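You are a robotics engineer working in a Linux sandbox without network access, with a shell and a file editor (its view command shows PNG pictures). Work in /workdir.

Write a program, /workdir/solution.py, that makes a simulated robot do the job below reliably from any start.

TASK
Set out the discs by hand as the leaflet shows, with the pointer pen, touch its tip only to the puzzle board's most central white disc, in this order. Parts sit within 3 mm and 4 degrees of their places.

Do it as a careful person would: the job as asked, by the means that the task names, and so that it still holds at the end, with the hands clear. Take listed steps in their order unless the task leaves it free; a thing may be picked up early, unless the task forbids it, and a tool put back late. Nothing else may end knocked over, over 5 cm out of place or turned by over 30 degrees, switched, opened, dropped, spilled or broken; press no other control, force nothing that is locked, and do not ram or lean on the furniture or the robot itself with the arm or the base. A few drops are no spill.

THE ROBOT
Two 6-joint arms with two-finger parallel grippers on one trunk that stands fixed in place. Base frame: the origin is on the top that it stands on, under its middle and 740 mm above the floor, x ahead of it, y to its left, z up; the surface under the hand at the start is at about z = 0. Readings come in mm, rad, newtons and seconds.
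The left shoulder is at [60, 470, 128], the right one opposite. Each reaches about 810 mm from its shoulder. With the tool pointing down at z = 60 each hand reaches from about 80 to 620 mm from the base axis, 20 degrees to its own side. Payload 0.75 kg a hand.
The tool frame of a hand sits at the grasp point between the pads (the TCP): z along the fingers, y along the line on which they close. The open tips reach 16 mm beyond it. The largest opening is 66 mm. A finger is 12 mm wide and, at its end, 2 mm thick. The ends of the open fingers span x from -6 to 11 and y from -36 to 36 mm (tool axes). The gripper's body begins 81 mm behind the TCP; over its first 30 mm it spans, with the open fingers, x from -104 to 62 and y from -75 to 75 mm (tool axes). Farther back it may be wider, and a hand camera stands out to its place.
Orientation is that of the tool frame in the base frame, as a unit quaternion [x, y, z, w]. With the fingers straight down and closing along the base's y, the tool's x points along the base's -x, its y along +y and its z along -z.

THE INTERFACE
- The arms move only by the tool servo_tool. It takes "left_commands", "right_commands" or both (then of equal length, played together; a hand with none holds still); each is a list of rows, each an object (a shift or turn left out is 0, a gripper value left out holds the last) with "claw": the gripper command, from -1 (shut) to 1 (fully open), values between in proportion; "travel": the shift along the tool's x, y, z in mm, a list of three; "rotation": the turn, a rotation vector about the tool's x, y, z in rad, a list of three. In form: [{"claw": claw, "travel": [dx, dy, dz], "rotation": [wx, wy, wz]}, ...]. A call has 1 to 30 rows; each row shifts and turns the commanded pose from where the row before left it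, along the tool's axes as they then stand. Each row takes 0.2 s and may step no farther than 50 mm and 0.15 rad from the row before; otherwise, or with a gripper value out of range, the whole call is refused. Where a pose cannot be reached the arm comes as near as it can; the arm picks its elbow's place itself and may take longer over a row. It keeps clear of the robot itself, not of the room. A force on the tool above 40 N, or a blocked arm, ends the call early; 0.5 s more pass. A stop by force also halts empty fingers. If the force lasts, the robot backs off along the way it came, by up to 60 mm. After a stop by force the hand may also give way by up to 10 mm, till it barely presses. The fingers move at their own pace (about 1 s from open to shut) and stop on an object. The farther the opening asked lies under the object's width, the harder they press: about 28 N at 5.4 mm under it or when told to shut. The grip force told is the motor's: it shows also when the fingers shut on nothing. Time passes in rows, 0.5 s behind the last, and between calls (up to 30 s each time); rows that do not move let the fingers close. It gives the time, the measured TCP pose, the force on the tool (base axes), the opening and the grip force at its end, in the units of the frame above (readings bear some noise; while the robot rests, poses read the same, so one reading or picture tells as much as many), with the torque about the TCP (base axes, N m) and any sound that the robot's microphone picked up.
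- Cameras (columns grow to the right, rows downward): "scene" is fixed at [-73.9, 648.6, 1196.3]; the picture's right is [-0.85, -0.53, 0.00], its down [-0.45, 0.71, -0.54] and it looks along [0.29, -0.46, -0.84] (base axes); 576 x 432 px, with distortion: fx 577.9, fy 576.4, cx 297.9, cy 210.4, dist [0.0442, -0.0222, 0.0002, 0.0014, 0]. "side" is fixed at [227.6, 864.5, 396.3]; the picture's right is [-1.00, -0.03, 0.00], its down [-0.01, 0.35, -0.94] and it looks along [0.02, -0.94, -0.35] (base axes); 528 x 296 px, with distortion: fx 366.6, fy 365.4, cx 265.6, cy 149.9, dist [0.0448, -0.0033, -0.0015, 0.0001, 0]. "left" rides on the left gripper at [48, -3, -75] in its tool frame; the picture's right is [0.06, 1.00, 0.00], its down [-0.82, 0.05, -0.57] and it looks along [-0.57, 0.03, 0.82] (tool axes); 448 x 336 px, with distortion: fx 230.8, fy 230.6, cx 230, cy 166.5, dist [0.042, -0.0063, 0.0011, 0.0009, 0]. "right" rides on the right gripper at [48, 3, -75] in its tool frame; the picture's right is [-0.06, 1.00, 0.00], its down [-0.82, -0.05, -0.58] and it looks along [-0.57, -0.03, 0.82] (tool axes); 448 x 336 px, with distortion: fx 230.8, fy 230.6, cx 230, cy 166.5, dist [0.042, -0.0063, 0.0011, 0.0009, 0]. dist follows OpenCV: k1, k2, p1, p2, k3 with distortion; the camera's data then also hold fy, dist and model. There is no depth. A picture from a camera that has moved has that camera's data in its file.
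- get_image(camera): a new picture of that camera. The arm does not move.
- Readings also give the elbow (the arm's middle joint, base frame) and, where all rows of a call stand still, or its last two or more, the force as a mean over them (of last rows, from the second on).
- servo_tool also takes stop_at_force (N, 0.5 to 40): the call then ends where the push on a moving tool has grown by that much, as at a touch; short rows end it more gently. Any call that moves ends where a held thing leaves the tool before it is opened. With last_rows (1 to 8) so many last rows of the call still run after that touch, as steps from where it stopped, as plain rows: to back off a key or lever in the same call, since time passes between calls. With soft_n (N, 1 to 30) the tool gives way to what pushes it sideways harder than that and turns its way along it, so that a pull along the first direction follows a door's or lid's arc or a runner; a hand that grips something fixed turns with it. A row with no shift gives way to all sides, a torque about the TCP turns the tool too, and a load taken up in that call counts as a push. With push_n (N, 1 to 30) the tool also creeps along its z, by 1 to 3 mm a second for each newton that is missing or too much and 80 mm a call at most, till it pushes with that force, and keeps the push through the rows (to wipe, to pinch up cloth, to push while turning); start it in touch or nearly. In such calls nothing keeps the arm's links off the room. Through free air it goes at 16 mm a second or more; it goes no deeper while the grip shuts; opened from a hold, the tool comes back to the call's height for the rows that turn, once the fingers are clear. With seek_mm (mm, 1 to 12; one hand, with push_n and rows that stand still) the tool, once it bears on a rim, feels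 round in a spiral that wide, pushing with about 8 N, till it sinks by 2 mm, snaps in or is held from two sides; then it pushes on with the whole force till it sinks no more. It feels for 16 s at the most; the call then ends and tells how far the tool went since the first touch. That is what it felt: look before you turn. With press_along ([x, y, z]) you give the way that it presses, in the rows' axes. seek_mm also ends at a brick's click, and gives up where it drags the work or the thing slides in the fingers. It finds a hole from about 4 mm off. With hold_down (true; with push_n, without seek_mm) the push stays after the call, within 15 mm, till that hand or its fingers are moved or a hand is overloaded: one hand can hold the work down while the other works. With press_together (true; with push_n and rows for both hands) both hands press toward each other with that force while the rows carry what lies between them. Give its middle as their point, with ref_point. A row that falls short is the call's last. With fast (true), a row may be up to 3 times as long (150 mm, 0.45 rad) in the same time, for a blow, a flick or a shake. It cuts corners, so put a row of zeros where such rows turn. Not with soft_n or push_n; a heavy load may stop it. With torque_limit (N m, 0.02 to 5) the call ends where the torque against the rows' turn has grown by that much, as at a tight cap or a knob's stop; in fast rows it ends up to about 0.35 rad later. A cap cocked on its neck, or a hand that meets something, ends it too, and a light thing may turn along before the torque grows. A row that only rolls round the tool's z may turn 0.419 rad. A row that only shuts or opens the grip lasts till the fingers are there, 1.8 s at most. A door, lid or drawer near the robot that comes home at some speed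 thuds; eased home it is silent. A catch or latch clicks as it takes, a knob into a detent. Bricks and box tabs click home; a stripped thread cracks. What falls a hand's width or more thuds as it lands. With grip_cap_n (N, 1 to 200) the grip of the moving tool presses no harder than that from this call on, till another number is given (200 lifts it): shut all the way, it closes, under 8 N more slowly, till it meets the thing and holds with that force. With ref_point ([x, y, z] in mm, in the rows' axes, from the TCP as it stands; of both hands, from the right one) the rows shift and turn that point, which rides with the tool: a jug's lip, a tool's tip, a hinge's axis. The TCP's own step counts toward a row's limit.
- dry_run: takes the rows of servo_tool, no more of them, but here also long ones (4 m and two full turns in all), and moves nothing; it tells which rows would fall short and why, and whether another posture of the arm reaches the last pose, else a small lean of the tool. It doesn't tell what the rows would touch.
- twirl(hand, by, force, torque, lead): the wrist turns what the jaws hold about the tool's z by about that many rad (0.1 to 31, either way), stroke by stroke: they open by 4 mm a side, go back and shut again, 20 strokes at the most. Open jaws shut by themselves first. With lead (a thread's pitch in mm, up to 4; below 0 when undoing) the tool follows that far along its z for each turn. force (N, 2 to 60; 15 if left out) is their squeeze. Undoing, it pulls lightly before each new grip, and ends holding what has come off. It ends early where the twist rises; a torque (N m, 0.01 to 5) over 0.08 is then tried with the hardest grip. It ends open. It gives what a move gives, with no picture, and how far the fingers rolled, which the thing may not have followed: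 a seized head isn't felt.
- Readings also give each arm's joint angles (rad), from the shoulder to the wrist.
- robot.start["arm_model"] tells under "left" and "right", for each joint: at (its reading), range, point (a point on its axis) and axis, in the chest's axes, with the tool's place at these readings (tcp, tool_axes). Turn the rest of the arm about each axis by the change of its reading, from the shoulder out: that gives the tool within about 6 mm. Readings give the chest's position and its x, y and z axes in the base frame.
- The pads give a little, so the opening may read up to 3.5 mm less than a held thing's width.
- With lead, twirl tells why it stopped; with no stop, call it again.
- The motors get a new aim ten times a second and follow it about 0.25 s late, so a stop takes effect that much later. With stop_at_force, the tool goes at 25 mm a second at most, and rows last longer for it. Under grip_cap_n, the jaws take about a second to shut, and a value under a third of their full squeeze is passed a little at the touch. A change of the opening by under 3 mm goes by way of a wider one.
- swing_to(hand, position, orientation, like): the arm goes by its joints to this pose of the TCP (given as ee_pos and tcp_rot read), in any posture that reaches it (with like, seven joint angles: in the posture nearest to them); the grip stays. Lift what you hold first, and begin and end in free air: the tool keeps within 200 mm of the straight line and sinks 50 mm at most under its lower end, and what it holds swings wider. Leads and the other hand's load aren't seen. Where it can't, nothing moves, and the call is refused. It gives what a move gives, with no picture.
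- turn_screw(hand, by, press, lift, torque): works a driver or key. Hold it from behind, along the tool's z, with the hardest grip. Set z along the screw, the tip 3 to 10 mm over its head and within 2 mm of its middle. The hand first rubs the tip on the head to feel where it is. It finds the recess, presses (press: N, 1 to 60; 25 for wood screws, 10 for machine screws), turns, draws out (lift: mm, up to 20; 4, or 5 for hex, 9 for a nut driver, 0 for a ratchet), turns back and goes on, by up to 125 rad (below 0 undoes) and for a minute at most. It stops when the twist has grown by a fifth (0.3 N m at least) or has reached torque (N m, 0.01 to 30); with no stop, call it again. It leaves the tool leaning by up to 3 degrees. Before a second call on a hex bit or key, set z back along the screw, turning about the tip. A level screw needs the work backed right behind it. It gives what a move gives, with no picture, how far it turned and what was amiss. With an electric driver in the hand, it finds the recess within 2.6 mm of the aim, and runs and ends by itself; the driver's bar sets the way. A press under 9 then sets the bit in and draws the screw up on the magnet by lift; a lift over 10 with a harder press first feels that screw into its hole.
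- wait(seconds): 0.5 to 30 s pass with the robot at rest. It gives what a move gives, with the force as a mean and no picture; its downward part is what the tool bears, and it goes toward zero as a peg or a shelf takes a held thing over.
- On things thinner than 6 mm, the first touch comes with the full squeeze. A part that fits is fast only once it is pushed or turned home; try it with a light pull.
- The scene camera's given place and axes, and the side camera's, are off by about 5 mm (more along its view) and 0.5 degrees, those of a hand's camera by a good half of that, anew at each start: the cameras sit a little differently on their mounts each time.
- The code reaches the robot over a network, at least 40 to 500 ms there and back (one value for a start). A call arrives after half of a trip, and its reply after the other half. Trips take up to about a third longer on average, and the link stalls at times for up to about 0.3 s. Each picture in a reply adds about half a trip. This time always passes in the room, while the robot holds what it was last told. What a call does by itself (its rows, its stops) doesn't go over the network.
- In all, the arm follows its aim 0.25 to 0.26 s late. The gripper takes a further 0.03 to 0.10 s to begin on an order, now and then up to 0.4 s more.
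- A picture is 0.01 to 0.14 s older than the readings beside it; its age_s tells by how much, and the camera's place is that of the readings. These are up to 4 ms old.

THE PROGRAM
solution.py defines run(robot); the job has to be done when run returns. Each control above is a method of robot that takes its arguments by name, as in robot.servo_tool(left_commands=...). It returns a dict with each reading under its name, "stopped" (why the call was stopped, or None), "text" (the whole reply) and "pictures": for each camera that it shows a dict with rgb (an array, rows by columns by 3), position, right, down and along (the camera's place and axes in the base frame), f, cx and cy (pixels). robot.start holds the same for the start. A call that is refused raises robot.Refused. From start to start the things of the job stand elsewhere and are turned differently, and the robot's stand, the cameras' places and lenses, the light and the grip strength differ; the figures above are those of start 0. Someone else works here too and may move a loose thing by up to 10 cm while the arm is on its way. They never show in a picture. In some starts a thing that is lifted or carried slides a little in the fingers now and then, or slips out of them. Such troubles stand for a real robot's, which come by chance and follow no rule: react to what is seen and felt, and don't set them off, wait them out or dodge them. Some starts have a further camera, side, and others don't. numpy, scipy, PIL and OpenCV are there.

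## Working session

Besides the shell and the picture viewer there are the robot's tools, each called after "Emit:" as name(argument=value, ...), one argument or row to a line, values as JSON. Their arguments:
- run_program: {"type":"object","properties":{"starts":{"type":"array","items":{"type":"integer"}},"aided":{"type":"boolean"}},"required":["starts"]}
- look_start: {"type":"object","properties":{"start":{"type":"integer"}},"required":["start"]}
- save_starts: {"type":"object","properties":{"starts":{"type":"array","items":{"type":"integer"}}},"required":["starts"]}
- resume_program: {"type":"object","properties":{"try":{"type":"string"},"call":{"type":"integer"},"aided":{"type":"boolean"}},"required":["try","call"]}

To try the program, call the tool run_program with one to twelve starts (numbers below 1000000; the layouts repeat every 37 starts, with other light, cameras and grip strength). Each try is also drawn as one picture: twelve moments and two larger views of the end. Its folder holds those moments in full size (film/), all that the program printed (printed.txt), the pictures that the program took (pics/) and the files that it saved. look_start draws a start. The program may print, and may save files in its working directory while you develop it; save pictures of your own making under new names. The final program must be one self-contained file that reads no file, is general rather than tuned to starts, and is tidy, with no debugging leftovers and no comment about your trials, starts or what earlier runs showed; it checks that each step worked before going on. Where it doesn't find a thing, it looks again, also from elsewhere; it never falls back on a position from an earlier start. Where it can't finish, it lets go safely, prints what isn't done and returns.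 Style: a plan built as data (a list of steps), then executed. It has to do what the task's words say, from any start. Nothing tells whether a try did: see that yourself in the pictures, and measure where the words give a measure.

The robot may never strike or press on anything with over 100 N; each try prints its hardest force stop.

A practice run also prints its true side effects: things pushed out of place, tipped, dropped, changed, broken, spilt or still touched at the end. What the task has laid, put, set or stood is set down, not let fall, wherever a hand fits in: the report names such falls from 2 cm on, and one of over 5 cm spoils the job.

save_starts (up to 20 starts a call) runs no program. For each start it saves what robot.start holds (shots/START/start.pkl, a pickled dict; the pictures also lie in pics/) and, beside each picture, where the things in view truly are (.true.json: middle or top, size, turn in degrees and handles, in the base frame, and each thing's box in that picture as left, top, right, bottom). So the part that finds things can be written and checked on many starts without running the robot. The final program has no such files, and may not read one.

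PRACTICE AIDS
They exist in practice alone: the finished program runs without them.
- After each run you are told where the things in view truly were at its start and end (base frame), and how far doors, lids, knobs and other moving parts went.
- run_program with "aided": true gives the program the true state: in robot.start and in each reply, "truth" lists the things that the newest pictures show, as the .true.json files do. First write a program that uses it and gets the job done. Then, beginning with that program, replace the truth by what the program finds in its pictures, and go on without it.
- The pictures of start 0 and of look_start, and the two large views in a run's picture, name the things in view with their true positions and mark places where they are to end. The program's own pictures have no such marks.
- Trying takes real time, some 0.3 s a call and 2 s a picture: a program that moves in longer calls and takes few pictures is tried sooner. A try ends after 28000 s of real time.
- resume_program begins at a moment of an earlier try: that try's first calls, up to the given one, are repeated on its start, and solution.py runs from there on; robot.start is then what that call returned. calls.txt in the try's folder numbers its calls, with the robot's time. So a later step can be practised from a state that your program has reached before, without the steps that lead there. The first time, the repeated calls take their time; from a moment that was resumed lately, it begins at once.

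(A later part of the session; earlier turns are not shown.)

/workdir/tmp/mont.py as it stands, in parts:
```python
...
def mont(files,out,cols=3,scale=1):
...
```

```bash
cd /workdir; ls -la; ls src tmp runs; cat src/a_base.py
```

```text
total 36
drwxr-xr-x  8 agent agent 4096 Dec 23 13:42 .
drwxr-xr-x 22 root  root  4096 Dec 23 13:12 ..
drwxr-xr-x  2 agent agent 4096 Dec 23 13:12 pics
drwxr-xr-x 10 agent agent 4096 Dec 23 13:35 runs
drwxr-xr-x 42 agent agent 4096 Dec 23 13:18 shots
-rw-r--r--  1 agent agent 3181 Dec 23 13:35 solution.py
drwxr-xr-x  2 agent agent 4096 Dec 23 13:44 src
drwxr-xr-x  3 agent agent 4096 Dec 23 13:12 start0
drwxr-xr-x  2 agent agent 4096 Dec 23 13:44 tmp
runs:
002_start1
004_start0
005_start0
005_start32
005_start6
005_start7
006_start0
006_start7

src:
a_base.py
b_disc.py
c_leaf.py
d_kin.py

tmp:
base.py
cal.py
cal0.pkl
cal32.pkl
cal6.pkl
cal7.pkl
fing.py
fit0.pkl
fit32.pkl
fit6.pkl
fit7.pkl
grid.py
hdr.py
kin.py
leaf.py
m.png
m2.png
mont.py
obs0.pkl
obs32.pkl
obs6.pkl
obs7.pkl
plot.py
r1.py
r2.py
r3.py
surv.py
t1.py
t2.py
t3.py
"""Sets out a Reversi puzzle from its leaflet, then points at the most central white disc.

Lengths are in mm and angles in rad; poses are 4x4 matrices in the base frame. The board's grid
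serves as the target that calibrates both arms and their cameras.
"""

import itertools
from collections import Counter, namedtuple

import cv2
import numpy as np
from numpy.linalg import inv, norm
from scipy import ndimage
from scipy.optimize import least_squares, linear_sum_assignment
from scipy.spatial.transform import Rotation

# The board's frame lies in the middle of its top, with the red stripe toward -y.
CELLS, PITCH = 6, 54.0
FIELD_HALF, BOARD_HALF, BOARD_TOP, POCKET_DEPTH = CELLS * PITCH / 2, 180.0, 18.0, 5.0
ALL_CELLS = list(itertools.product(range(CELLS), repeat=2))
DISC_RADIUS, DISC_HEIGHT = 20.0, 13.0
BLOCK_HALF, BLOCK_TOP, HOLE_HALF, HOLE_FLOOR = 30.0, 58.0, 9.0, 6.0
PEN_HALF, PEN_LENGTH = 6.0, 140.0

FULL_OPENING = 66.0
FINGERTIPS = (3.2, 0.0, 16.5)
UP = np.array([0.0, 0.0, 1.0])
DEG = np.pi / 180


class Trouble(Exception):
    """A step did not work."""


# ---------------------------------------------------------------- geometry

def shift(*offset):
    matrix = np.eye(4)
    matrix[:3, 3] = offset
    return matrix


def turn(axis, angle):
    i, j = {"x": (1, 2), "y": (2, 0), "z": (0, 1)}[axis]
    matrix = np.eye(4)
    matrix[i, i] = matrix[j, j] = np.cos(angle)
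    matrix[j, i], matrix[i, j] = np.sin(angle), -np.sin(angle)
    return matrix


def twist(vector):
    """The pose made of a shift and a rotation vector."""
    matrix = shift(*vector[:3])
    matrix[:3, :3] = cv2.Rodrigues(np.array(vector[3:], float))[0]
    return matrix


def untwist(matrix):
    return np.r_[matrix[:3, 3], Rotation.from_matrix(matrix[:3, :3]).as_rotvec()]


def apply(matrix, points):
    return np.asarray(points, float) @ matrix[:3, :3].T + matrix[:3, 3]


def wrap(angle, period=2 * np.pi):
    return (angle + period / 2) % period - period / 2


def bearing(vector):
    return np.arctan2(vector[1], vector[0])


def toward(angle):
    """The level unit vector (or vectors) with this bearing."""
    return np.stack([np.cos(angle), np.sin(angle), np.zeros_like(angle)], -1)


def ring(count):
    return toward(np.arange(count) * 2 * np.pi / count)


def lattice(*axes):
    """All points with the given coordinates, indexed in the order of the axes."""
    return np.stack(np.meshgrid(*axes, indexing="ij"), -1).astype(float)


def patch(centre, half, step):
    """A level square of points."""
    line = np.arange(-half, half + step / 2, step)
    return lattice(line, line, [0])[:, :, 0] + centre


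def peak(scores):
    return np.unravel_index(np.nanargmax(scores), scores.shape)


def cell_point(cell):
    """The middle of a (column, row) cell in the board's frame."""
    middle = (CELLS - 1) / 2
    return np.array([cell[0] - middle, middle - cell[1], 0.0]) * PITCH


def cell_name(cell):
    return f"{chr(ord('a') + cell[0])}{cell[1] + 1}"


# ---------------------------------------------------------------- pictures

class View:
    """A picture, the pose of its camera, and the pixels that the fingers leave free."""

    def __init__(self, picture):
        self.rgb = cv2.GaussianBlur(np.asarray(picture["rgb"], np.float32), (0, 0), 0.6)
        self.focal = np.array([picture["f"], picture.get("fy", picture["f"])], float)
        self.middle = np.array([picture["cx"], picture["cy"]], float)
        self.dist = np.array(picture.get("dist", np.zeros(5)), float)
        axes = np.array([picture[name] for name in ("right", "down", "along")]).T
        self.camera = shift(*picture["position"])
        self.camera[:3, :3] = Rotation.from_matrix(axes).as_matrix()
        self.free = np.ones(self.rgb.shape[:2], bool)

    def distort(self, flat):
        k1, k2, p1, p2, k3 = self.dist
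        x, y = flat[..., 0], flat[..., 1]
        rr = x * x + y * y
        gain = 1 + rr * (k1 + rr * (k2 + rr * k3))
        return np.stack([x * gain + 2 * p1 * x * y + p2 * (rr + 2 * x * x),
                         y * gain + 2 * p2 * x * y + p1 * (rr + 2 * y * y)], -1)

    def pixels(self, points, camera=None):
        local = apply(inv(self.camera if camera is None else camera), points)
        flat = np.clip(local[..., :2] / np.maximum(local[..., 2:], 1e-3), -1.6, 1.6)
        return self.distort(flat) * self.focal + self.middle

    def rays(self, pixels):
        """Lines of sight in the camera's frame."""
        seen = (np.asarray(pixels, float) - self.middle) / self.focal
        flat = seen.copy()
        for _ in range(5):
            flat += seen - self.distort(flat)
        return np.concatenate([flat, np.ones_like(flat[..., :1])], -1)

    def sample(self, image, pixels):
        """Values of a one-channel image; NaN outside the picture and behind the fingers."""
        image = np.where(self.free, image, np.nan).astype(np.float32)
        return ndimage.map_coordinates(image, [pixels[..., 1], pixels[..., 0]], order=1, cval=np.nan)

    def colours(self, pixels):
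        return np.stack([self.sample(self.rgb[..., k], pixels) for k in range(3)], -1)


def is_green(rgb):
    red, green, blue = np.moveaxis(rgb, -1, 0)
    return (green - red > 0.25 * green + 4) & (green > 0.9 * blue)


def is_pale(rgb):
    return (rgb[..., 0] > 70) & (rgb[..., 0] > 0.85 * rgb[..., 1])


def redness(rgb):
    return np.nan_to_num((rgb[..., 0] + rgb[..., 2] - 2 * rgb[..., 1]) / (rgb.sum(-1) + 40))


def find_edges(view, image, pixels, normals, span):
    """Where the image rises most along each normal, and by what ratio (as a logarithm)."""
    steps = np.arange(-span - 1.5, span + 1.6, 0.25)
    profile = view.sample(image, pixels[:, None] + steps[None, :, None] * normals[:, None])
    level, steps = np.log(profile + 12), steps[6:-6]
    ratio = np.nan_to_num(level[:, 12:] - level[:, :-12])
    best = ratio.argmax(1)
    slope = np.nan_to_num(profile[:, 8:-4] - profile[:, 4:-8]) * (np.abs(steps - steps[best, None]) < 2.1)
    weight = np.clip(slope - 0.5 * slope.max(1, keepdims=True), 0, None) + 1e-9
    offset = (weight * steps).sum(1) / weight.sum(1)
    seen = np.isfinite(profile[:, len(profile[0]) // 2]) & (best > 0) & (best < len(steps) - 1)
    return pixels + offset[:, None] * normals, ratio.max(1) * seen


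def unit(vectors):
    return vectors / np.maximum(norm(vectors, axis=-1, keepdims=True), 1e-9)


# ---------------------------------------------------------------- seeing the fingers

def finger_edge(sign, opening, outer, back):
    """Points on a finger's outline as its camera sees it, so far back from the fingertips."""
    back = np.asarray(back, float)
    across = opening / 2 + (0.8 + 0.548 * back) * outer
    return np.stack([(5.1 + 0.17 * back) * (1 if outer else -1), sign * across, -back], -1)


def fit_camera_mount(views, mount):
    """Corrects the camera's pose on the hand by the outline of the open fingers."""
    view = views[0]
    image = np.mean([each.rgb.max(2) for each in views], 0)
    points, normals = [], []
    for sign in (-1, 1):
        end = np.linspace((3, sign * FULL_OPENING / 2, 0), (-3, sign * FULL_OPENING / 2, 0), 10)
        for line in (finger_edge(sign, FULL_OPENING, True, np.linspace(22, 3, 20)), end,
                     finger_edge(sign, FULL_OPENING, False, np.linspace(2, 25, 20))):
            first, last = view.pixels(line[[0, -1]], mount)
            along = unit(last - first)
            points.extend(line)
            normals.extend([sign * np.array([-along[1], along[0]])] * len(line))
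    points, normals = np.array(points), np.array(normals)

    guesses = lattice(np.arange(-9, 9.1, 0.6), np.arange(-9, 9.1, 0.6), np.arange(-10, 11, 2.5)).reshape(-1, 3)
    pixels = view.pixels(apply(inv(mount), points) - guesses[:, None], np.eye(4))
    level = np.log(image + 15)
    contrast = view.sample(level, pixels + 2.5 * normals) - view.sample(level, pixels - 2.5 * normals)
    change = np.r_[guesses[np.nansum(np.clip(contrast, -1, 1), 1).argmax()], 0, 0, 0]
    for span in (4, 3):
        found, ratio = find_edges(view, image, view.pixels(points, mount @ twist(change)), normals, span)

        def misfit(vector):
            gaps = ((view.pixels(points, mount @ twist(vector)) - found) * normals).sum(1)
            return np.r_[gaps[ratio > 0.15], vector[3:] * (300, 300, 30)]

        fit = least_squares(misfit, change, loss="soft_l1", f_scale=0.3, x_scale="jac")
        change = fit.x
    if (np.abs(fit.fun) < 0.7).sum() < 0.6 * len(points):
        return None
    return mount @ twist(change)


def mask_fingers(view, mount, opening):
    height, width = view.free.shape
    hidden = np.zeros((height, width), np.uint8)
    for sign in (-1, 1):
        outline = view.pixels(np.r_[finger_edge(sign, opening, True, [32, 0]),
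                                    finger_edge(sign, opening, False, [0, 40, 70])], mount)
        side = width / 2 + sign * width
        outline = np.r_[outline, [[side, 2 * height], [side, outline[0, 1]]]]
        cv2.fillPoly(hidden, [outline.round().astype(np.int32)], 1)
    view.free = cv2.dilate(hidden, np.ones((7, 7), np.uint8)) == 0


# ---------------------------------------------------------------- seeing the board

def stripe_scores(colours_at):
    """How red the frame is at the stripe's place, for each quarter turn of a board."""
    strip = lattice(np.arange(-45, 46, 5), np.arange(-190, -153, 3), [0])[:, :, 0]
    return np.array([redness(colours_at(apply(turn("z", k * np.pi / 2), strip))).max(1).mean() for k in range(4)])


def spot_board(views):
    """A rough pose of the green field, up to quarter turns, or None."""
    step = 4.0
    ground = patch((330, 0, BOARD_TOP), 440, step)
    green = np.any([is_green(view.colours(view.pixels(ground))) for view in views], 0)
    green = cv2.morphologyEx(green.astype(np.float32), cv2.MORPH_CLOSE, np.ones((3, 3)))
    best = (0.35 * (2 * FIELD_HALF / step) ** 2, None)
    for yaw in np.arange(-45, 45, 1.5) * DEG:
        reach = np.abs(apply(turn("z", -yaw), patch((0, 0, 0), 280, step))).max(-1)
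        kernel = np.where(reach < FIELD_HALF, 1.0, -1.0 * (reach < FIELD_HALF + 35))
        score = cv2.filter2D(green, -1, kernel, borderType=cv2.BORDER_CONSTANT)
        if score.max() > best[0]:
            best = (score.max(), shift(*ground[peak(score)]) @ turn("z", yaw))
    return best[1]


def field_mismatch(view, camera, offsets):
    """The area that contradicts the board's outline, for each offset of the camera over it."""
    ground = patch((0, 0, 0), 300, 6).reshape(-1, 3)
    colours = view.colours(view.pixels(ground, camera))
    reach = np.abs(ground + np.asarray(offsets)[:, None]).max(-1)
    astray = (reach > FIELD_HALF + 4) & (reach < FIELD_HALF + PITCH) & is_green(colours)
    bare = (reach < FIELD_HALF - 4) & (reach > FIELD_HALF - PITCH / 2) & is_pale(colours)
    return 36.0 * (astray | bare).sum(1)


def lock_on_pockets(view, camera, leeway):
    """Corrects a camera's pose over the board until the pockets fall into their lattice."""
    ground = patch((0, 0, 0), 240, 4)
    colours = view.colours(view.pixels(ground, camera))
    green = ndimage.binary_erosion(is_green(colours)) & (norm(ground - camera[:3, 3], axis=-1) < 2 * camera[2, 3])
    if green.sum() < 400:
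        return None
    level = np.where(green, np.log(np.nan_to_num(colours[..., 1]) + 10), 0)
    level -= ndimage.gaussian_filter(level, 6) / (ndimage.gaussian_filter(green * 1.0, 6) + 1e-6)
    every = 1 + green.sum() // 2000
    weights, sights = np.clip(level[green], -0.25, 0.25)[::every], (ground[green] - camera[:3, 3])[::every]
    angles = np.arange(-leeway, leeway + 0.1, 2.0) * DEG
    heights = camera[2, 3] + np.arange(-12, 13, 6)
    best = (0.0,)
    for vector in itertools.product([0], [0], [0], angles, angles, np.arange(-8, 8.1, 2) * DEG):
        swing = twist(vector)
        rays = apply(swing, sights)
        spots = camera[:2, 3] + heights[:, None, None] * rays[:, :2] / -rays[:, 2:]
        phase = (spots * (2 * np.pi / PITCH)).astype(np.float32)
        waves = weights @ np.cos(phase) + 1j * (weights @ np.sin(phase))
        scores = np.abs(waves).prod(1)
        if scores.max() > best[0]:
            best = (scores.max(), swing, heights[scores.argmax()], waves[scores.argmax()])
    _, swing, height, wave = best
    locked = swing @ camera
    locked[:3, 3] = np.r_[camera[:2, 3] - np.angle(wave) * PITCH / (2 * np.pi), height]
    offsets = patch((0, 0, 0), 2 * PITCH, PITCH).reshape(-1, 3)
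    cost = field_mismatch(view, locked, offsets) + 5 * norm(locked[:3, 3] + offsets - camera[:3, 3], axis=1)
    return shift(*offsets[cost.argmin()]) @ locked


def fit_grid(view, camera):
    """The camera's exact pose in the board's frame from the grid lines, or None."""
    closed = cv2.morphologyEx(view.rgb, cv2.MORPH_CLOSE, cv2.getStructuringElement(cv2.MORPH_ELLIPSE, (9, 9)))
    field = ndimage.binary_erosion(is_green(cv2.GaussianBlur(closed, (0, 0), 1.0)), iterations=2)
    darkness = (closed[..., 1] - view.rgb[..., 1]) / (closed[..., 1] + 10) * field
    middles = lattice(np.arange(1, CELLS) * PITCH - FIELD_HALF,
                      np.arange(PITCH / 4 - FIELD_HALF, FIELD_HALF, PITCH / 2), [0]).reshape(-1, 3)
    across = np.repeat(np.eye(3)[:2], len(middles), 0)
    middles, along = np.r_[middles, middles[:, [1, 0, 2]]], across[:, [1, 0, 2]]
    pieces = middles[:, None] + np.linspace(-10, 10, 11)[:, None] * along[:, None]
    for span in (5.5, 4.5, 3.0, 2.5):
        steps = np.arange(-span, span + 0.01, 0.25)
        points = pieces[:, None] + steps[:, None, None] * across[:, None, None]
        dark = np.nan_to_num(view.sample(darkness, view.pixels(points, camera)))
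        profile = np.minimum(dark, 1.5 * np.quantile(dark, 0.25, axis=2, keepdims=True)).mean(2)
        best, top = profile.argmax(1), profile.max(1, keepdims=True)
        weight = np.clip(profile - top / 2, 0, None) * (np.abs(steps - steps[best, None]) < 2.1) + 1e-9
        good = (top[:, 0] > 0.05) & (best > 0) & (best < len(steps) - 1)
        if good.sum() < 14:
            return None
        found = (middles + ((weight * steps).sum(1) / weight.sum(1))[:, None] * across)[good]
        local, pixels = apply(inv(camera), found), view.pixels(found, camera)
        sideways = view.pixels(found + across[good], camera) - pixels
        lengthways = unit(view.pixels(found + along[good], camera) - pixels)
        scale = np.abs(sideways[:, 0] * lengthways[:, 1] - sideways[:, 1] * lengthways[:, 0])

        def misfit(vector):
            moved = camera @ twist(vector)
            rays = local @ moved[:3, :3].T
            spots = moved[:3, 3] - rays * (moved[2, 3] / rays[:, 2:])
            return ((spots - middles[good]) * across[good]).sum(1) * scale

        fit = least_squares(misfit, np.zeros(6), loss="cauchy", f_scale=span / 6, x_scale=[1] * 3 + [0.005] * 3)
        camera = camera @ twist(fit.x)
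    agreeing = np.flatnonzero(good)[np.abs(fit.fun) < 0.5]
    lines = [{middles[k, axis] for k in agreeing if across[k, axis]} for axis in (0, 1)]
    if len(agreeing) < max(14, 0.75 * good.sum()) or min(map(len, lines)) < 2:
        return None
    return camera


def see_board(view, board, leeway=None):
    """The board's pose as this view shows it, near the expected one, or None.

    With a leeway (the camera's unknown tilt in degrees), it may lie up to two cells away.
    """
    camera = inv(board) @ view.camera
    if leeway is not None:
        camera = lock_on_pockets(view, camera, leeway)
    if camera is not None:
        camera = fit_grid(view, camera)
    if camera is None or field_mismatch(view, camera, [(0, 0, 0)])[0] > 2500:
        return None
    return view.camera @ inv(camera)
```

```bash
cd /workdir; cat src/b_disc.py; cat src/c_leaf.py; cat src/d_kin.py
```

```text
# ---------------------------------------------------------------- seeing the discs

class Disc:
    """A disc: its upper colour, and the pose of its middle with z toward that colour."""

    def __init__(self, colour, pose):
        self.colour, self.pose = colour, pose

    @property
    def at(self):
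        return self.pose[:3, 3]


def disc_channel(view, colour):
    """The channel in which a disc of this colour stands out from wood and from the board."""
    return view.rgb.min(2) if colour == "white" else view.rgb.max(2)


def spot_discs(view, centre, half):
    """Rough (colour, point) of round blobs of a disc's size, on the level of the centre."""
    step = 2.5
    ground = patch(centre, half, step)
    pixels = view.pixels(ground)
    colours = view.colours(pixels)
    tinted = ndimage.uniform_filter(1.0 * (np.ptp(colours, axis=-1) > 0.3 * colours.max(-1) + 8), 9)
    spots = []
    for colour, sign, least in (("white", 1, 0.1), ("black", -1, 0.25)):
        level = sign * np.log(view.sample(disc_channel(view, colour), pixels) + 12)

        def around(radius):
            moves = (-ring(24)[:, :2] * radius / step).round().astype(int)
            padded = np.pad(level, 14, constant_values=np.nan)
            return np.array([np.roll(padded, move, (0, 1))[14:-14, 14:-14] for move in moves])

        contrast = np.minimum(around(14), around(6)) - np.fmin(around(25), around(29))
        score = np.sort(np.nan_to_num(contrast, nan=-1), 0)[5] * (tinted < 0.4)
        labels, count = ndimage.label(score > least)
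        for label in range(1, count + 1):
            blob = labels == label
            if blob.sum() >= 5:
                spots.append((colour, np.average(ground[blob], 0, score[blob])))
    return spots


def disc_outline(view, pose):
    """Pixels and outward normals of the outline of a disc's upper half."""
    radial = ring(48)
    eye = apply(inv(pose), view.camera[:3, 3])
    side_shows = (radial @ eye > DISC_RADIUS)[:, None]
    points = np.where(side_shows, radial * DISC_RADIUS, radial * (DISC_RADIUS - 0.1) + UP * (DISC_HEIGHT / 2 - 0.4))
    pixels = view.pixels(apply(pose, points))
    along = unit(view.pixels(apply(pose, points + np.cross(UP, radial))) - pixels)
    return pixels, np.c_[-along[:, 1], along[:, 0]]


def fit_disc(views, colour, guess, spread, spans=(5.0, 2.5, 1.2)):
    """Fits a disc's pose to its outline; gives it with the share of the outline that agrees.

    The spread tells how far the guess may be off: three shifts and two tilts in its own frame.
    """
    sign = -1 if colour == "white" else 1
    images = [disc_channel(view, colour) for view in views]
    change = np.zeros(5)
    for span in spans:
        edges, shown = [], 0
        for view, image in zip(views, images):
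            pixels, normals = disc_outline(view, guess @ twist(np.r_[change, 0]))
            reach = max(2, round(span * view.focal[0] / norm(view.camera[:3, 3] - guess[:3, 3])))
            found, ratio = find_edges(view, image, pixels, sign * normals, reach)
            edges.append((view, found, normals, ratio > 0.1))
            shown += np.isfinite(view.sample(image, pixels + 2 * normals)).sum()

        def misfit(vector):
            pose = guess @ twist(np.r_[vector, 0])
            gaps = [((disc_outline(view, pose)[0] - found) * normals).sum(1)[good]
                    for view, found, normals, good in edges]
            return np.r_[soften(np.concatenate(gaps), 0.3 * span), vector / spread]

        fit = least_squares(misfit, change, x_scale=[1, 1, 1, 0.05, 0.05], ftol=1e-4)
        change = fit.x
    return guess @ twist(np.r_[change, 0]), (np.abs(fit.fun[:-5]) < soften(1.0, 0.3 * span)).sum() / max(shown, 26)


def soften(gaps, scale):
    """Residuals under which outliers count little."""
    return np.sign(gaps) * scale * np.sqrt(np.log1p((gaps / scale) ** 2))


# ---------------------------------------------------------------- reading the leaflet

def find_diagrams(view):
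    """The corners of the dark four-sided board pictures that lie wholly on paper."""
    red = view.rgb[..., 0]
    paper = cv2.morphologyEx(red, cv2.MORPH_CLOSE, np.ones((151, 151), np.uint8))
    dark = cv2.morphologyEx(np.uint8(red < 0.5 * paper), cv2.MORPH_OPEN, np.ones((5, 5), np.uint8))
    for contour in cv2.findContours(dark * view.free, cv2.RETR_LIST, cv2.CHAIN_APPROX_NONE)[0]:
        area = cv2.contourArea(contour)
        rough = cv2.approxPolyDP(cv2.convexHull(contour), 0.035 * cv2.arcLength(contour, True), True)[:, 0]
        if not 1800 < area < 25000 or len(rough) != 4 or area < 0.9 * cv2.contourArea(rough):
            continue
        sides = []
        for first, last in zip(rough, np.roll(rough, -1, 0)):
            along = unit(last - first)
            normals = np.tile([along[1], -along[0]], (20, 1))
            found, ratio = find_edges(view, red, np.linspace(first, last, 26)[3:-3], normals, 4)
            if (ratio > 0.4).sum() >= 16:
                flat = view.rays(found[ratio > 0.4])[:, :2] * view.focal
                dx, dy, x, y = cv2.fitLine(flat.astype(np.float32), cv2.DIST_L1, 0, 0.01, 0.01).ravel()
                sides.append(np.cross([x, y, 1], [dx, dy, 0]) * np.r_[view.focal, 1])
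        if len(sides) == 4:
            corners = np.cross(np.roll(sides, 1, 0), sides)
            yield corners / corners[:, 2:]


def read_diagram(view, corners):
    """The discs that a board picture shows, with its corners in the order of DIAGRAM_CORNERS."""
    def reader(rays):
        mapping = cv2.getPerspectiveTransform(np.float32(DIAGRAM_CORNERS * BOARD_HALF), np.float32(rays[:, :2]))

        def colours_at(points):
            flat = (points + UP) @ mapping.T
            return view.colours(view.distort(flat[..., :2] / flat[..., 2:]) * view.focal + view.middle)
        return colours_at

    edge = lattice(np.arange(-45, 46, 5), np.arange(-176, -163, 2), [0])[:, :, 0]
    stripes = [redness(reader(corners)(apply(turn("z", k * np.pi / 2), edge))).max(1).mean() for k in range(4)]
    if np.diff(np.sort(stripes))[-1] < 0.08:
        return None
    corners = np.roll(corners, np.argmax(stripes), 0)
    samples = np.array([cell_point(cell) for cell in ALL_CELLS])[:, None] + np.r_[ring(6) * 3, ring(12) * 8]
    cells = np.median(reader(corners)(samples), 1)
    empty = np.median(cells, 0)
    if not is_green(empty):
        return None
    greenness = (cells[:, 1] - cells[:, 0]) / (empty[1] - empty[0])
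    pattern = [(cell, "white" if rgb[0] > 1.3 * empty[1] else "black")
               for cell, rgb, green in zip(ALL_CELLS, cells, greenness) if green < 0.5 or rgb[0] > 1.3 * empty[1]]
    return tuple(pattern), corners


# ---------------------------------------------------------------- the arms

class Linkage:
    """An arm's kinematics: waist, shoulder, elbow (0 when straight) and a spherical wrist."""

    def __init__(self, model, chest):
        shoulder, elbow, wrist = (np.array(model["point"][k]) for k in (1, 3, 5))
        self.shoulder = shoulder + chest
        self.upper, self.fore, self.hand = norm(elbow - shoulder), norm(wrist - elbow), norm(model["tcp"] - wrist)
        crook = model["at"][3] - np.arccos(unit(elbow - shoulder) @ unit(wrist - elbow))
        self.limits = np.delete(model["range"], 2, 0) + np.array([0, crook, -crook, 0, 0, 0])[:, None]
        self.limits[[2, 4], 0] = 0.2

    def frames(self, joints):
        """The poses of the elbow, the wrist and the fingertips."""
        elbow = shift(*self.shoulder) @ turn("z", joints[0]) @ turn("y", joints[1]) @ shift(0, 0, self.upper)
        wrist = elbow @ turn("y", joints[2]) @ shift(0, 0, self.fore)
        tool = wrist @ turn("z", joints[3]) @ turn("y", joints[4]) @ turn("z", joints[5]) @ shift(0, 0, self.hand)
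        return elbow, wrist, tool @ shift(*FINGERTIPS)

    def joints(self, tips):
        """The elbow-up joint angles for a pose of the fingertips; stretched if it is too far."""
        wrist = apply(tips, -np.array(FINGERTIPS) - (0, 0, self.hand)) - self.shoulder
        bend = (wrist @ wrist - self.upper ** 2 - self.fore ** 2) / (2 * self.upper * self.fore)
        waist, elbow = bearing(wrist), np.arccos(np.clip(bend, -1, 1))
        shoulder = (np.arctan2(norm(wrist[:2]), wrist[2])
                    - np.arctan2(self.fore * np.sin(elbow), self.upper + self.fore * np.cos(elbow)))
        rest = (turn("z", waist) @ turn("y", shoulder + elbow)).T @ tips
        return np.array([waist, shoulder, elbow, np.arctan2(rest[1, 2], rest[0, 2]),
                         np.arccos(np.clip(rest[2, 2], -1, 1)), np.arctan2(rest[2, 1], -rest[2, 0])])

    def margin(self, joints):
        return min((joints - self.limits[:, 0]).min(), (self.limits[:, 1] - joints).min())
```

```bash
cd /workdir; cat tmp/t2.py; echo ------; cat tmp/hdr.py; echo -----; cat tmp/base.py; echo -----; cat tmp/mont.py; echo ----; cat solution.py | head -120
```

```text
import pickle,time,json,glob,sys
exec(open('src/a_base.py').read());exec(open('src/d_kin.py').read())
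np.set_printoptions(precision=2,suppress=True,linewidth=200)
dg=lambda v:np.r_[v[:3],np.degrees(v[3:])]
for s in (0,6,32,7):
    Bt,out=pickle.load(open(f'tmp/obs{s}.pkl','rb'))
    for h in out:
        K=Linkage(out[h][0],np.array([0,0,128.]));O=out[h][1]
        for src,extra in ((2,0),(0,0),(0,1)):
            sig=np.r_[[4*DEG]*6,[.7]*3,[.4*DEG]*3,10,10,3,[.3*DEG if extra else 1e-6]*2,1*DEG]
            def err(v):
                v=v*sig
                return np.array([untwist(inv(K.frames(o[src]+v[:6])[2]@twist(v[6:12]))@Bt@twist(v[12:18])@o[1]) for o in O])
            f=least_squares(lambda v:np.r_[(err(v)/np.r_[[.3]*3,[.07*DEG]*3]).ravel(),v],np.zeros(18),loss='soft_l1',f_scale=2)
            v=f.x*sig
            print(s,h,src,extra,dg(err(f.x).std(0)),*((np.degrees(v[:6]),dg(v[6:12]),dg(v[12:])) if src==0 else ()))
------
import numpy as np, pickle, time, cv2
from scipy.spatial.transform import Rotation as Rot
np.set_printoptions(precision=2,suppress=True,linewidth=200)
def pose(R=np.eye(3),p=(0,0,0)):
    T=np.eye(4);T[:3,:3]=R;T[:3,3]=p;return T
def twist(v): return pose(Rot.from_rotvec(v[3:]).as_matrix(),v[:3])
def untwist(T): return np.r_[T[:3,3],Rot.from_matrix(T[:3,:3]).as_rotvec()]
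inv=np.linalg.inv
def app(T,P): return np.asarray(P,float)@T[:3,:3].T+T[:3,3]
J=[0,1,3,4,5,6]
def fk(m,q,frames=False):
    T=pose(p=(0,0,128));ax=[]
    for k,j in enumerate(J):
        a=np.array(m['axis'][j]);p=np.array(m['point'][j]);R=Rot.from_rotvec(a*(q[k]-m['at'][j])).as_matrix()
        ax.append((T[:3,:3]@a,app(T,p)))
        T=T@pose(R,p-R@p)
    T=T@pose(Rot.from_matrix(np.array(m['tool_axes']).T).as_matrix(),m['tcp'])
    return (T,ax) if frames else T
def tool(r,c): return pose(Rot.from_quat(r[c+'_tcp_rot']).as_matrix(),r[c+'_ee_pos'])
def ik(m,T,q):
    q=np.array(q,float)
    for _ in range(30):
        F,ax=fk(m,q,True)
        e=np.r_[T[:3,3]-F[:3,3],200*Rot.from_matrix(T[:3,:3]@F[:3,:3].T).as_rotvec()]
        if np.abs(e).max()<1e-3:break
        Jm=np.array([np.r_[np.cross(a,F[:3,3]-p),200*a] for a,p in ax]).T
        q+=np.linalg.solve(Jm.T@Jm+np.eye(6)*4,Jm.T@e)
    return q
def ori(az,tilt=0,roll=0):
    return (Rot.from_euler('z',az,degrees=True)*Rot.from_euler('y',180-tilt,degrees=True)*Rot.from_euler('z',-roll,degrees=True)).as_matrix()
class A:
    def __init__(s,robot,h):
        s.robot=robot;s.h=h;s.m=robot.start['arm_model'][h];s.cmd=fk(s.m,np.array(s.m['at'])[J]);s.log=[];s.pics=[];s.upd(robot.start,'')
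    def upd(s,r,tag):
        h=s.h;s.r=r;s.q=ik(s.m,tool(r,h),np.array(r[h+'_joint angles'])[J]);s.qc=ik(s.m,s.cmd,s.q)
        F,ax=fk(s.m,s.q,True);f=np.array(r.get(h+'_mean force',r[h+'_ft_force']))
        s.tau=np.array([np.cross(a,F[:3,3]-p)@f/1000+a@r[h+'_moment'] for a,p in ax])
        s.log.append((tag,r['time_s'],s.qc,s.q,s.tau,s.cmd,F,r))
    def path(s,Ts,tag='',claw=None,**k):
        rows=[]
        for T in Ts:
            v=untwist(inv(s.cmd)@T);s.cmd=T;rows.append({'travel':v[:3].tolist(),'rotation':v[3:].tolist()})
            if claw is not None:rows[-1]['claw']=claw
        s.upd(s.robot.servo_tool(**{s.h+'_commands':rows},**k),tag)
        if s.r['stopped']:print(tag,s.r['text'])
    def go(s,T,tag='',step=30,**k):
        p0=s.cmd[:3,3];d=T[:3,3]-p0;w=untwist(inv(s.cmd)@T)[3:]
        n=int(max(1,np.ceil(np.linalg.norm(d)/step),np.ceil(np.linalg.norm(w)/.14)))
        s.path([pose(s.cmd[:3,:3]@Rot.from_rotvec(w*i/n).as_matrix(),p0+d*i/n) for i in range(1,n+1)],tag,**k)
    def pic(s,tag='',c=None):
        c=c or s.h;g=s.robot.get_image(camera=c);s.pics.append((tag,c,s.r,g));return g
-----
import numpy as np, cv2, pickle, json, glob
from scipy.spatial.transform import Rotation as Rot
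from scipy.optimize import least_squares
from scipy import ndimage as ndi
np.set_printoptions(precision=2,suppress=True,linewidth=200)
def pose(R=np.eye(3),p=(0,0,0)):
    T=np.eye(4);T[:3,:3]=R;T[:3,3]=p;return T
def twist(v): return pose(Rot.from_rotvec(v[3:]).as_matrix(),v[:3])
def untwist(T): return np.r_[T[:3,3],Rot.from_matrix(T[:3,:3]).as_rotvec()]
inv=np.linalg.inv
def app(T,P): return np.asarray(P,float)@T[:3,:3].T+T[:3,3]
def rz(a): return Rot.from_euler('z',a).as_matrix()
def campose(p): return pose(Rot.from_matrix(np.array([p['right'],p['down'],p['along']]).T).as_matrix(),p['position'])
def proj(p,c):
    z=np.maximum(c[...,2],1)
    x=np.clip(c[...,0]/z,-1.6,1.6);y=np.clip(c[...,1]/z,-1.6,1.6);k1,k2,p1,p2,k3=p['dist'];r=x*x+y*y
    g=1+k1*r+k2*r*r
    return np.stack([p['f']*(x*g+2*p1*x*y+p2*(r+2*x*x))+p['cx'],p['fy']*(y*g+p1*(r+2*y*y)+2*p2*x*y)+p['cy']],-1)
def samp(im,q):
    q=q.astype(np.float32);return cv2.remap(im,q[...,0],q[...,1],cv2.INTER_LINEAR)
def truth(s):
    T={}
    for f in glob.glob(f'shots/{s}/pics/*.true.json'):
        for t in json.load(open(f))['things']: T[(t['name'],tuple(t['centre']))]=t
    return list(T.values())
def dg(v): return np.r_[v[:3],np.degrees(v[3:])]
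-----
import cv2,numpy as np,sys
def mont(files,out,cols=3,scale=1):
    ims=[cv2.imread(f) if isinstance(f,str) else f for f in files]
    ims=[cv2.resize(i,None,fx=scale,fy=scale,interpolation=cv2.INTER_CUBIC if scale>1 else cv2.INTER_AREA) for i in ims]
    h=max(i.shape[0] for i in ims);w=max(i.shape[1] for i in ims)
    rows=(len(ims)+cols-1)//cols
    M=np.zeros((rows*h,cols*w,3),np.uint8)
    for k,i in enumerate(ims):
        M[k//cols*h:k//cols*h+i.shape[0],k%cols*w:k%cols*w+i.shape[1]]=i
    cv2.imwrite(out,M)
if __name__=='__main__':
    mont(sys.argv[4:],sys.argv[1],int(sys.argv[2]),float(sys.argv[3]))
----
import numpy as np, pickle, time, cv2
from scipy.spatial.transform import Rotation as Rot
np.set_printoptions(precision=2,suppress=True,linewidth=200)
def pose(R=np.eye(3),p=(0,0,0)):
    T=np.eye(4);T[:3,:3]=R;T[:3,3]=p;return T
def twist(v): return pose(Rot.from_rotvec(v[3:]).as_matrix(),v[:3])
def untwist(T): return np.r_[T[:3,3],Rot.from_matrix(T[:3,:3]).as_rotvec()]
inv=np.linalg.inv
def app(T,P): return np.asarray(P,float)@T[:3,:3].T+T[:3,3]
J=[0,1,3,4,5,6]
def fk(m,q,frames=False):
    T=pose(p=(0,0,128));ax=[]
    for k,j in enumerate(J):
        a=np.array(m['axis'][j]);p=np.array(m['point'][j]);R=Rot.from_rotvec(a*(q[k]-m['at'][j])).as_matrix()
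        ax.append((T[:3,:3]@a,app(T,p)))
        T=T@pose(R,p-R@p)
    T=T@pose(Rot.from_matrix(np.array(m['tool_axes']).T).as_matrix(),m['tcp'])
    return (T,ax) if frames else T
def tool(r,c): return pose(Rot.from_quat(r[c+'_tcp_rot']).as_matrix(),r[c+'_ee_pos'])
def ik(m,T,q):
    q=np.array(q,float)
    for _ in range(30):
        F,ax=fk(m,q,True)
        e=np.r_[T[:3,3]-F[:3,3],200*Rot.from_matrix(T[:3,:3]@F[:3,:3].T).as_rotvec()]
        if np.abs(e).max()<1e-3:break
        Jm=np.array([np.r_[np.cross(a,F[:3,3]-p),200*a] for a,p in ax]).T
        q+=np.linalg.solve(Jm.T@Jm+np.eye(6)*4,Jm.T@e)
    return q
def ori(az,tilt=0,roll=0):
    return (Rot.from_euler('z',az,degrees=True)*Rot.from_euler('y',180-tilt,degrees=True)*Rot.from_euler('z',-roll,degrees=True)).as_matrix()
class A:
    def __init__(s,robot,h):
        s.robot=robot;s.h=h;s.m=robot.start['arm_model'][h];s.cmd=fk(s.m,np.array(s.m['at'])[J]);s.log=[];s.pics=[];s.upd(robot.start,'')
    def upd(s,r,tag):
        h=s.h;s.r=r;s.q=ik(s.m,tool(r,h),np.array(r[h+'_joint angles'])[J]);s.qc=ik(s.m,s.cmd,s.q)
        F,ax=fk(s.m,s.q,True);f=np.array(r.get(h+'_mean force',r[h+'_ft_force']))
        s.tau=np.array([np.cross(a,F[:3,3]-p)@f/1000+a@r[h+'_moment'] for a,p in ax])
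        s.log.append((tag,r['time_s'],s.qc,s.q,s.tau,s.cmd,F,r))
    def path(s,Ts,tag='',claw=None,**k):
        rows=[]
        for T in Ts:
            v=untwist(inv(s.cmd)@T);s.cmd=T;rows.append({'travel':v[:3].tolist(),'rotation':v[3:].tolist()})
            if claw is not None:rows[-1]['claw']=claw
        s.upd(s.robot.servo_tool(**{s.h+'_commands':rows},**k),tag)
        if s.r['stopped']:print(tag,s.r['text'])
    def go(s,T,tag='',step=30,**k):
        p0=s.cmd[:3,3];d=T[:3,3]-p0;w=untwist(inv(s.cmd)@T)[3:]
        n=int(max(1,np.ceil(np.linalg.norm(d)/step),np.ceil(np.linalg.norm(w)/.14)))
        s.path([pose(s.cmd[:3,:3]@Rot.from_rotvec(w*i/n).as_matrix(),p0+d*i/n) for i in range(1,n+1)],tag,**k)
    def pic(s,tag='',c=None):
        c=c or s.h;g=s.robot.get_image(camera=c);s.pics.append((tag,c,s.r,g));return g
def run(robot):
    a=A(robot,'left')
    T0=pose(ori(-55),(340,70,90))
    a.go(T0,'go')
    for i in range(6): a.upd(robot.wait(seconds=1),'wait')
    for i in range(6): a.go(T0,'hold')
    q0=a.qc.copy()
    for j,stp in ((0,.002),(1,.005),(2,.005),(3,.004),(4,.004)):
        q=q0.copy()
        for d in [1]*7+[-1]*14+[1]*7:
            q[j]+=d*stp;a.path([fk(a.m,q)],f'j{j}')
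    pickle.dump(a.log,open('log.pkl','wb'))
```

View /workdir/start0/pics/000_scene.png

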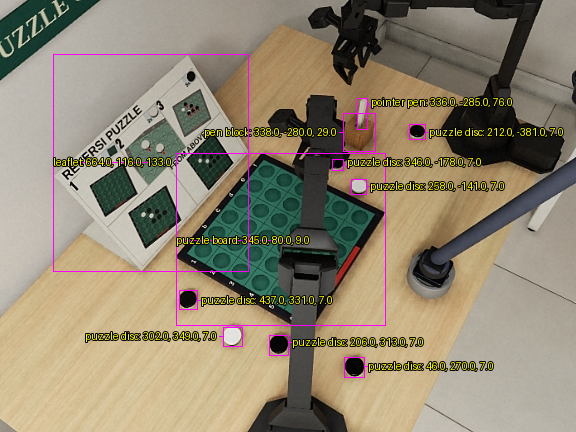

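```bash
cd /workdir; python3 tmp/mont.py tmp/m.png 2 1.5 start0/pics/000_left.png start0/pics/000_right.png start0/pics/000_side.png; python3 - <<'E'
import pickle,numpy as np
exec(open('tmp/mont.py').read().split("if __name__")[0])
L=pickle.load(open('runs/004_start0/log.pkl','rb'))
print(len(L),[l[0] for l in L])
ims=[]
for i in (24,25,26,27,28,29,30):
    if i<len(L):
        p=L[i][2]
        p=p['pictures'][L[i][0]] if 'pictures' in p else p
        ims.append(np.ascontiguousarray(p['rgb'][...,::-1]))
mont(ims,'tmp/m2.png',3,1.2)
s=pickle.load(open('shots/0/start.pkl','rb'))
print(s.keys()); print(s['arm_model']['left'])
E
```

```text
31 ['left', 'left', 'left', 'left', 'left', 'left', 'left', 'left', 'left', 'left', 'left', 'left', 'left', 'left', 'left', 'left', 'left', 'left', 'left', 'left', 'left', 'left', 'left', 'left', 'scene', 'side', 'right', 'right', 'right', 'right', 'right']
dict_keys(['stopped', 'text', 'time_s', 'left_ee_pos', 'left_tcp_rot', 'left_ft_force', 'left_moment', 'left_opening', 'left_gripper_force', 'left_joint angles', 'left_elbow', 'right_ee_pos', 'right_tcp_rot', 'right_ft_force', 'right_moment', 'right_opening', 'right_gripper_force', 'right_joint angles', 'right_elbow', 'chest position', 'chest axes', 'pictures', 'arm_model'])
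{'at': [1.11945, 0.70459, 0.0, 0.55885, 0.00105, 1.90241, 1.11038], 'range': [[-3.05433, 3.05433], [-1.81514, 1.22173], [0.0, 0.0], [0.03491, 3.10669], [-3.05433, 3.05433], [-1.8326, 2.19911], [-3.05433, 3.05433]], 'point': [[60.0, 470.0, -48.0], [60.0, 470.0, 0.0], [60.0, 470.0, 0.0], [164.6, 254.3, 190.0], [247.7, 82.8, 250.5], [289.3, -3.0, 280.8], [288.1, -0.8, 176.1]], 'axis': [[0.0, 0.0, -1.0], [0.8998, 0.4362, 0.0], [0.0, 0.0, 0.0], [0.8998, 0.4362, 0.0], [-0.4158, 0.8577, -0.3026], [0.9, 0.4359, -0.0009], [0.0114, -0.0214, 0.9997]], 'slides': [False, False, False, False, False, False, False], 'tcp': [287.1, 1.3, 81.1], 'tool_axes': [[-0.9999, 0.0084, 0.0108], [0.0087, 0.9997, 0.0213], [-0.0106, 0.0213, -0.9997]]}
```

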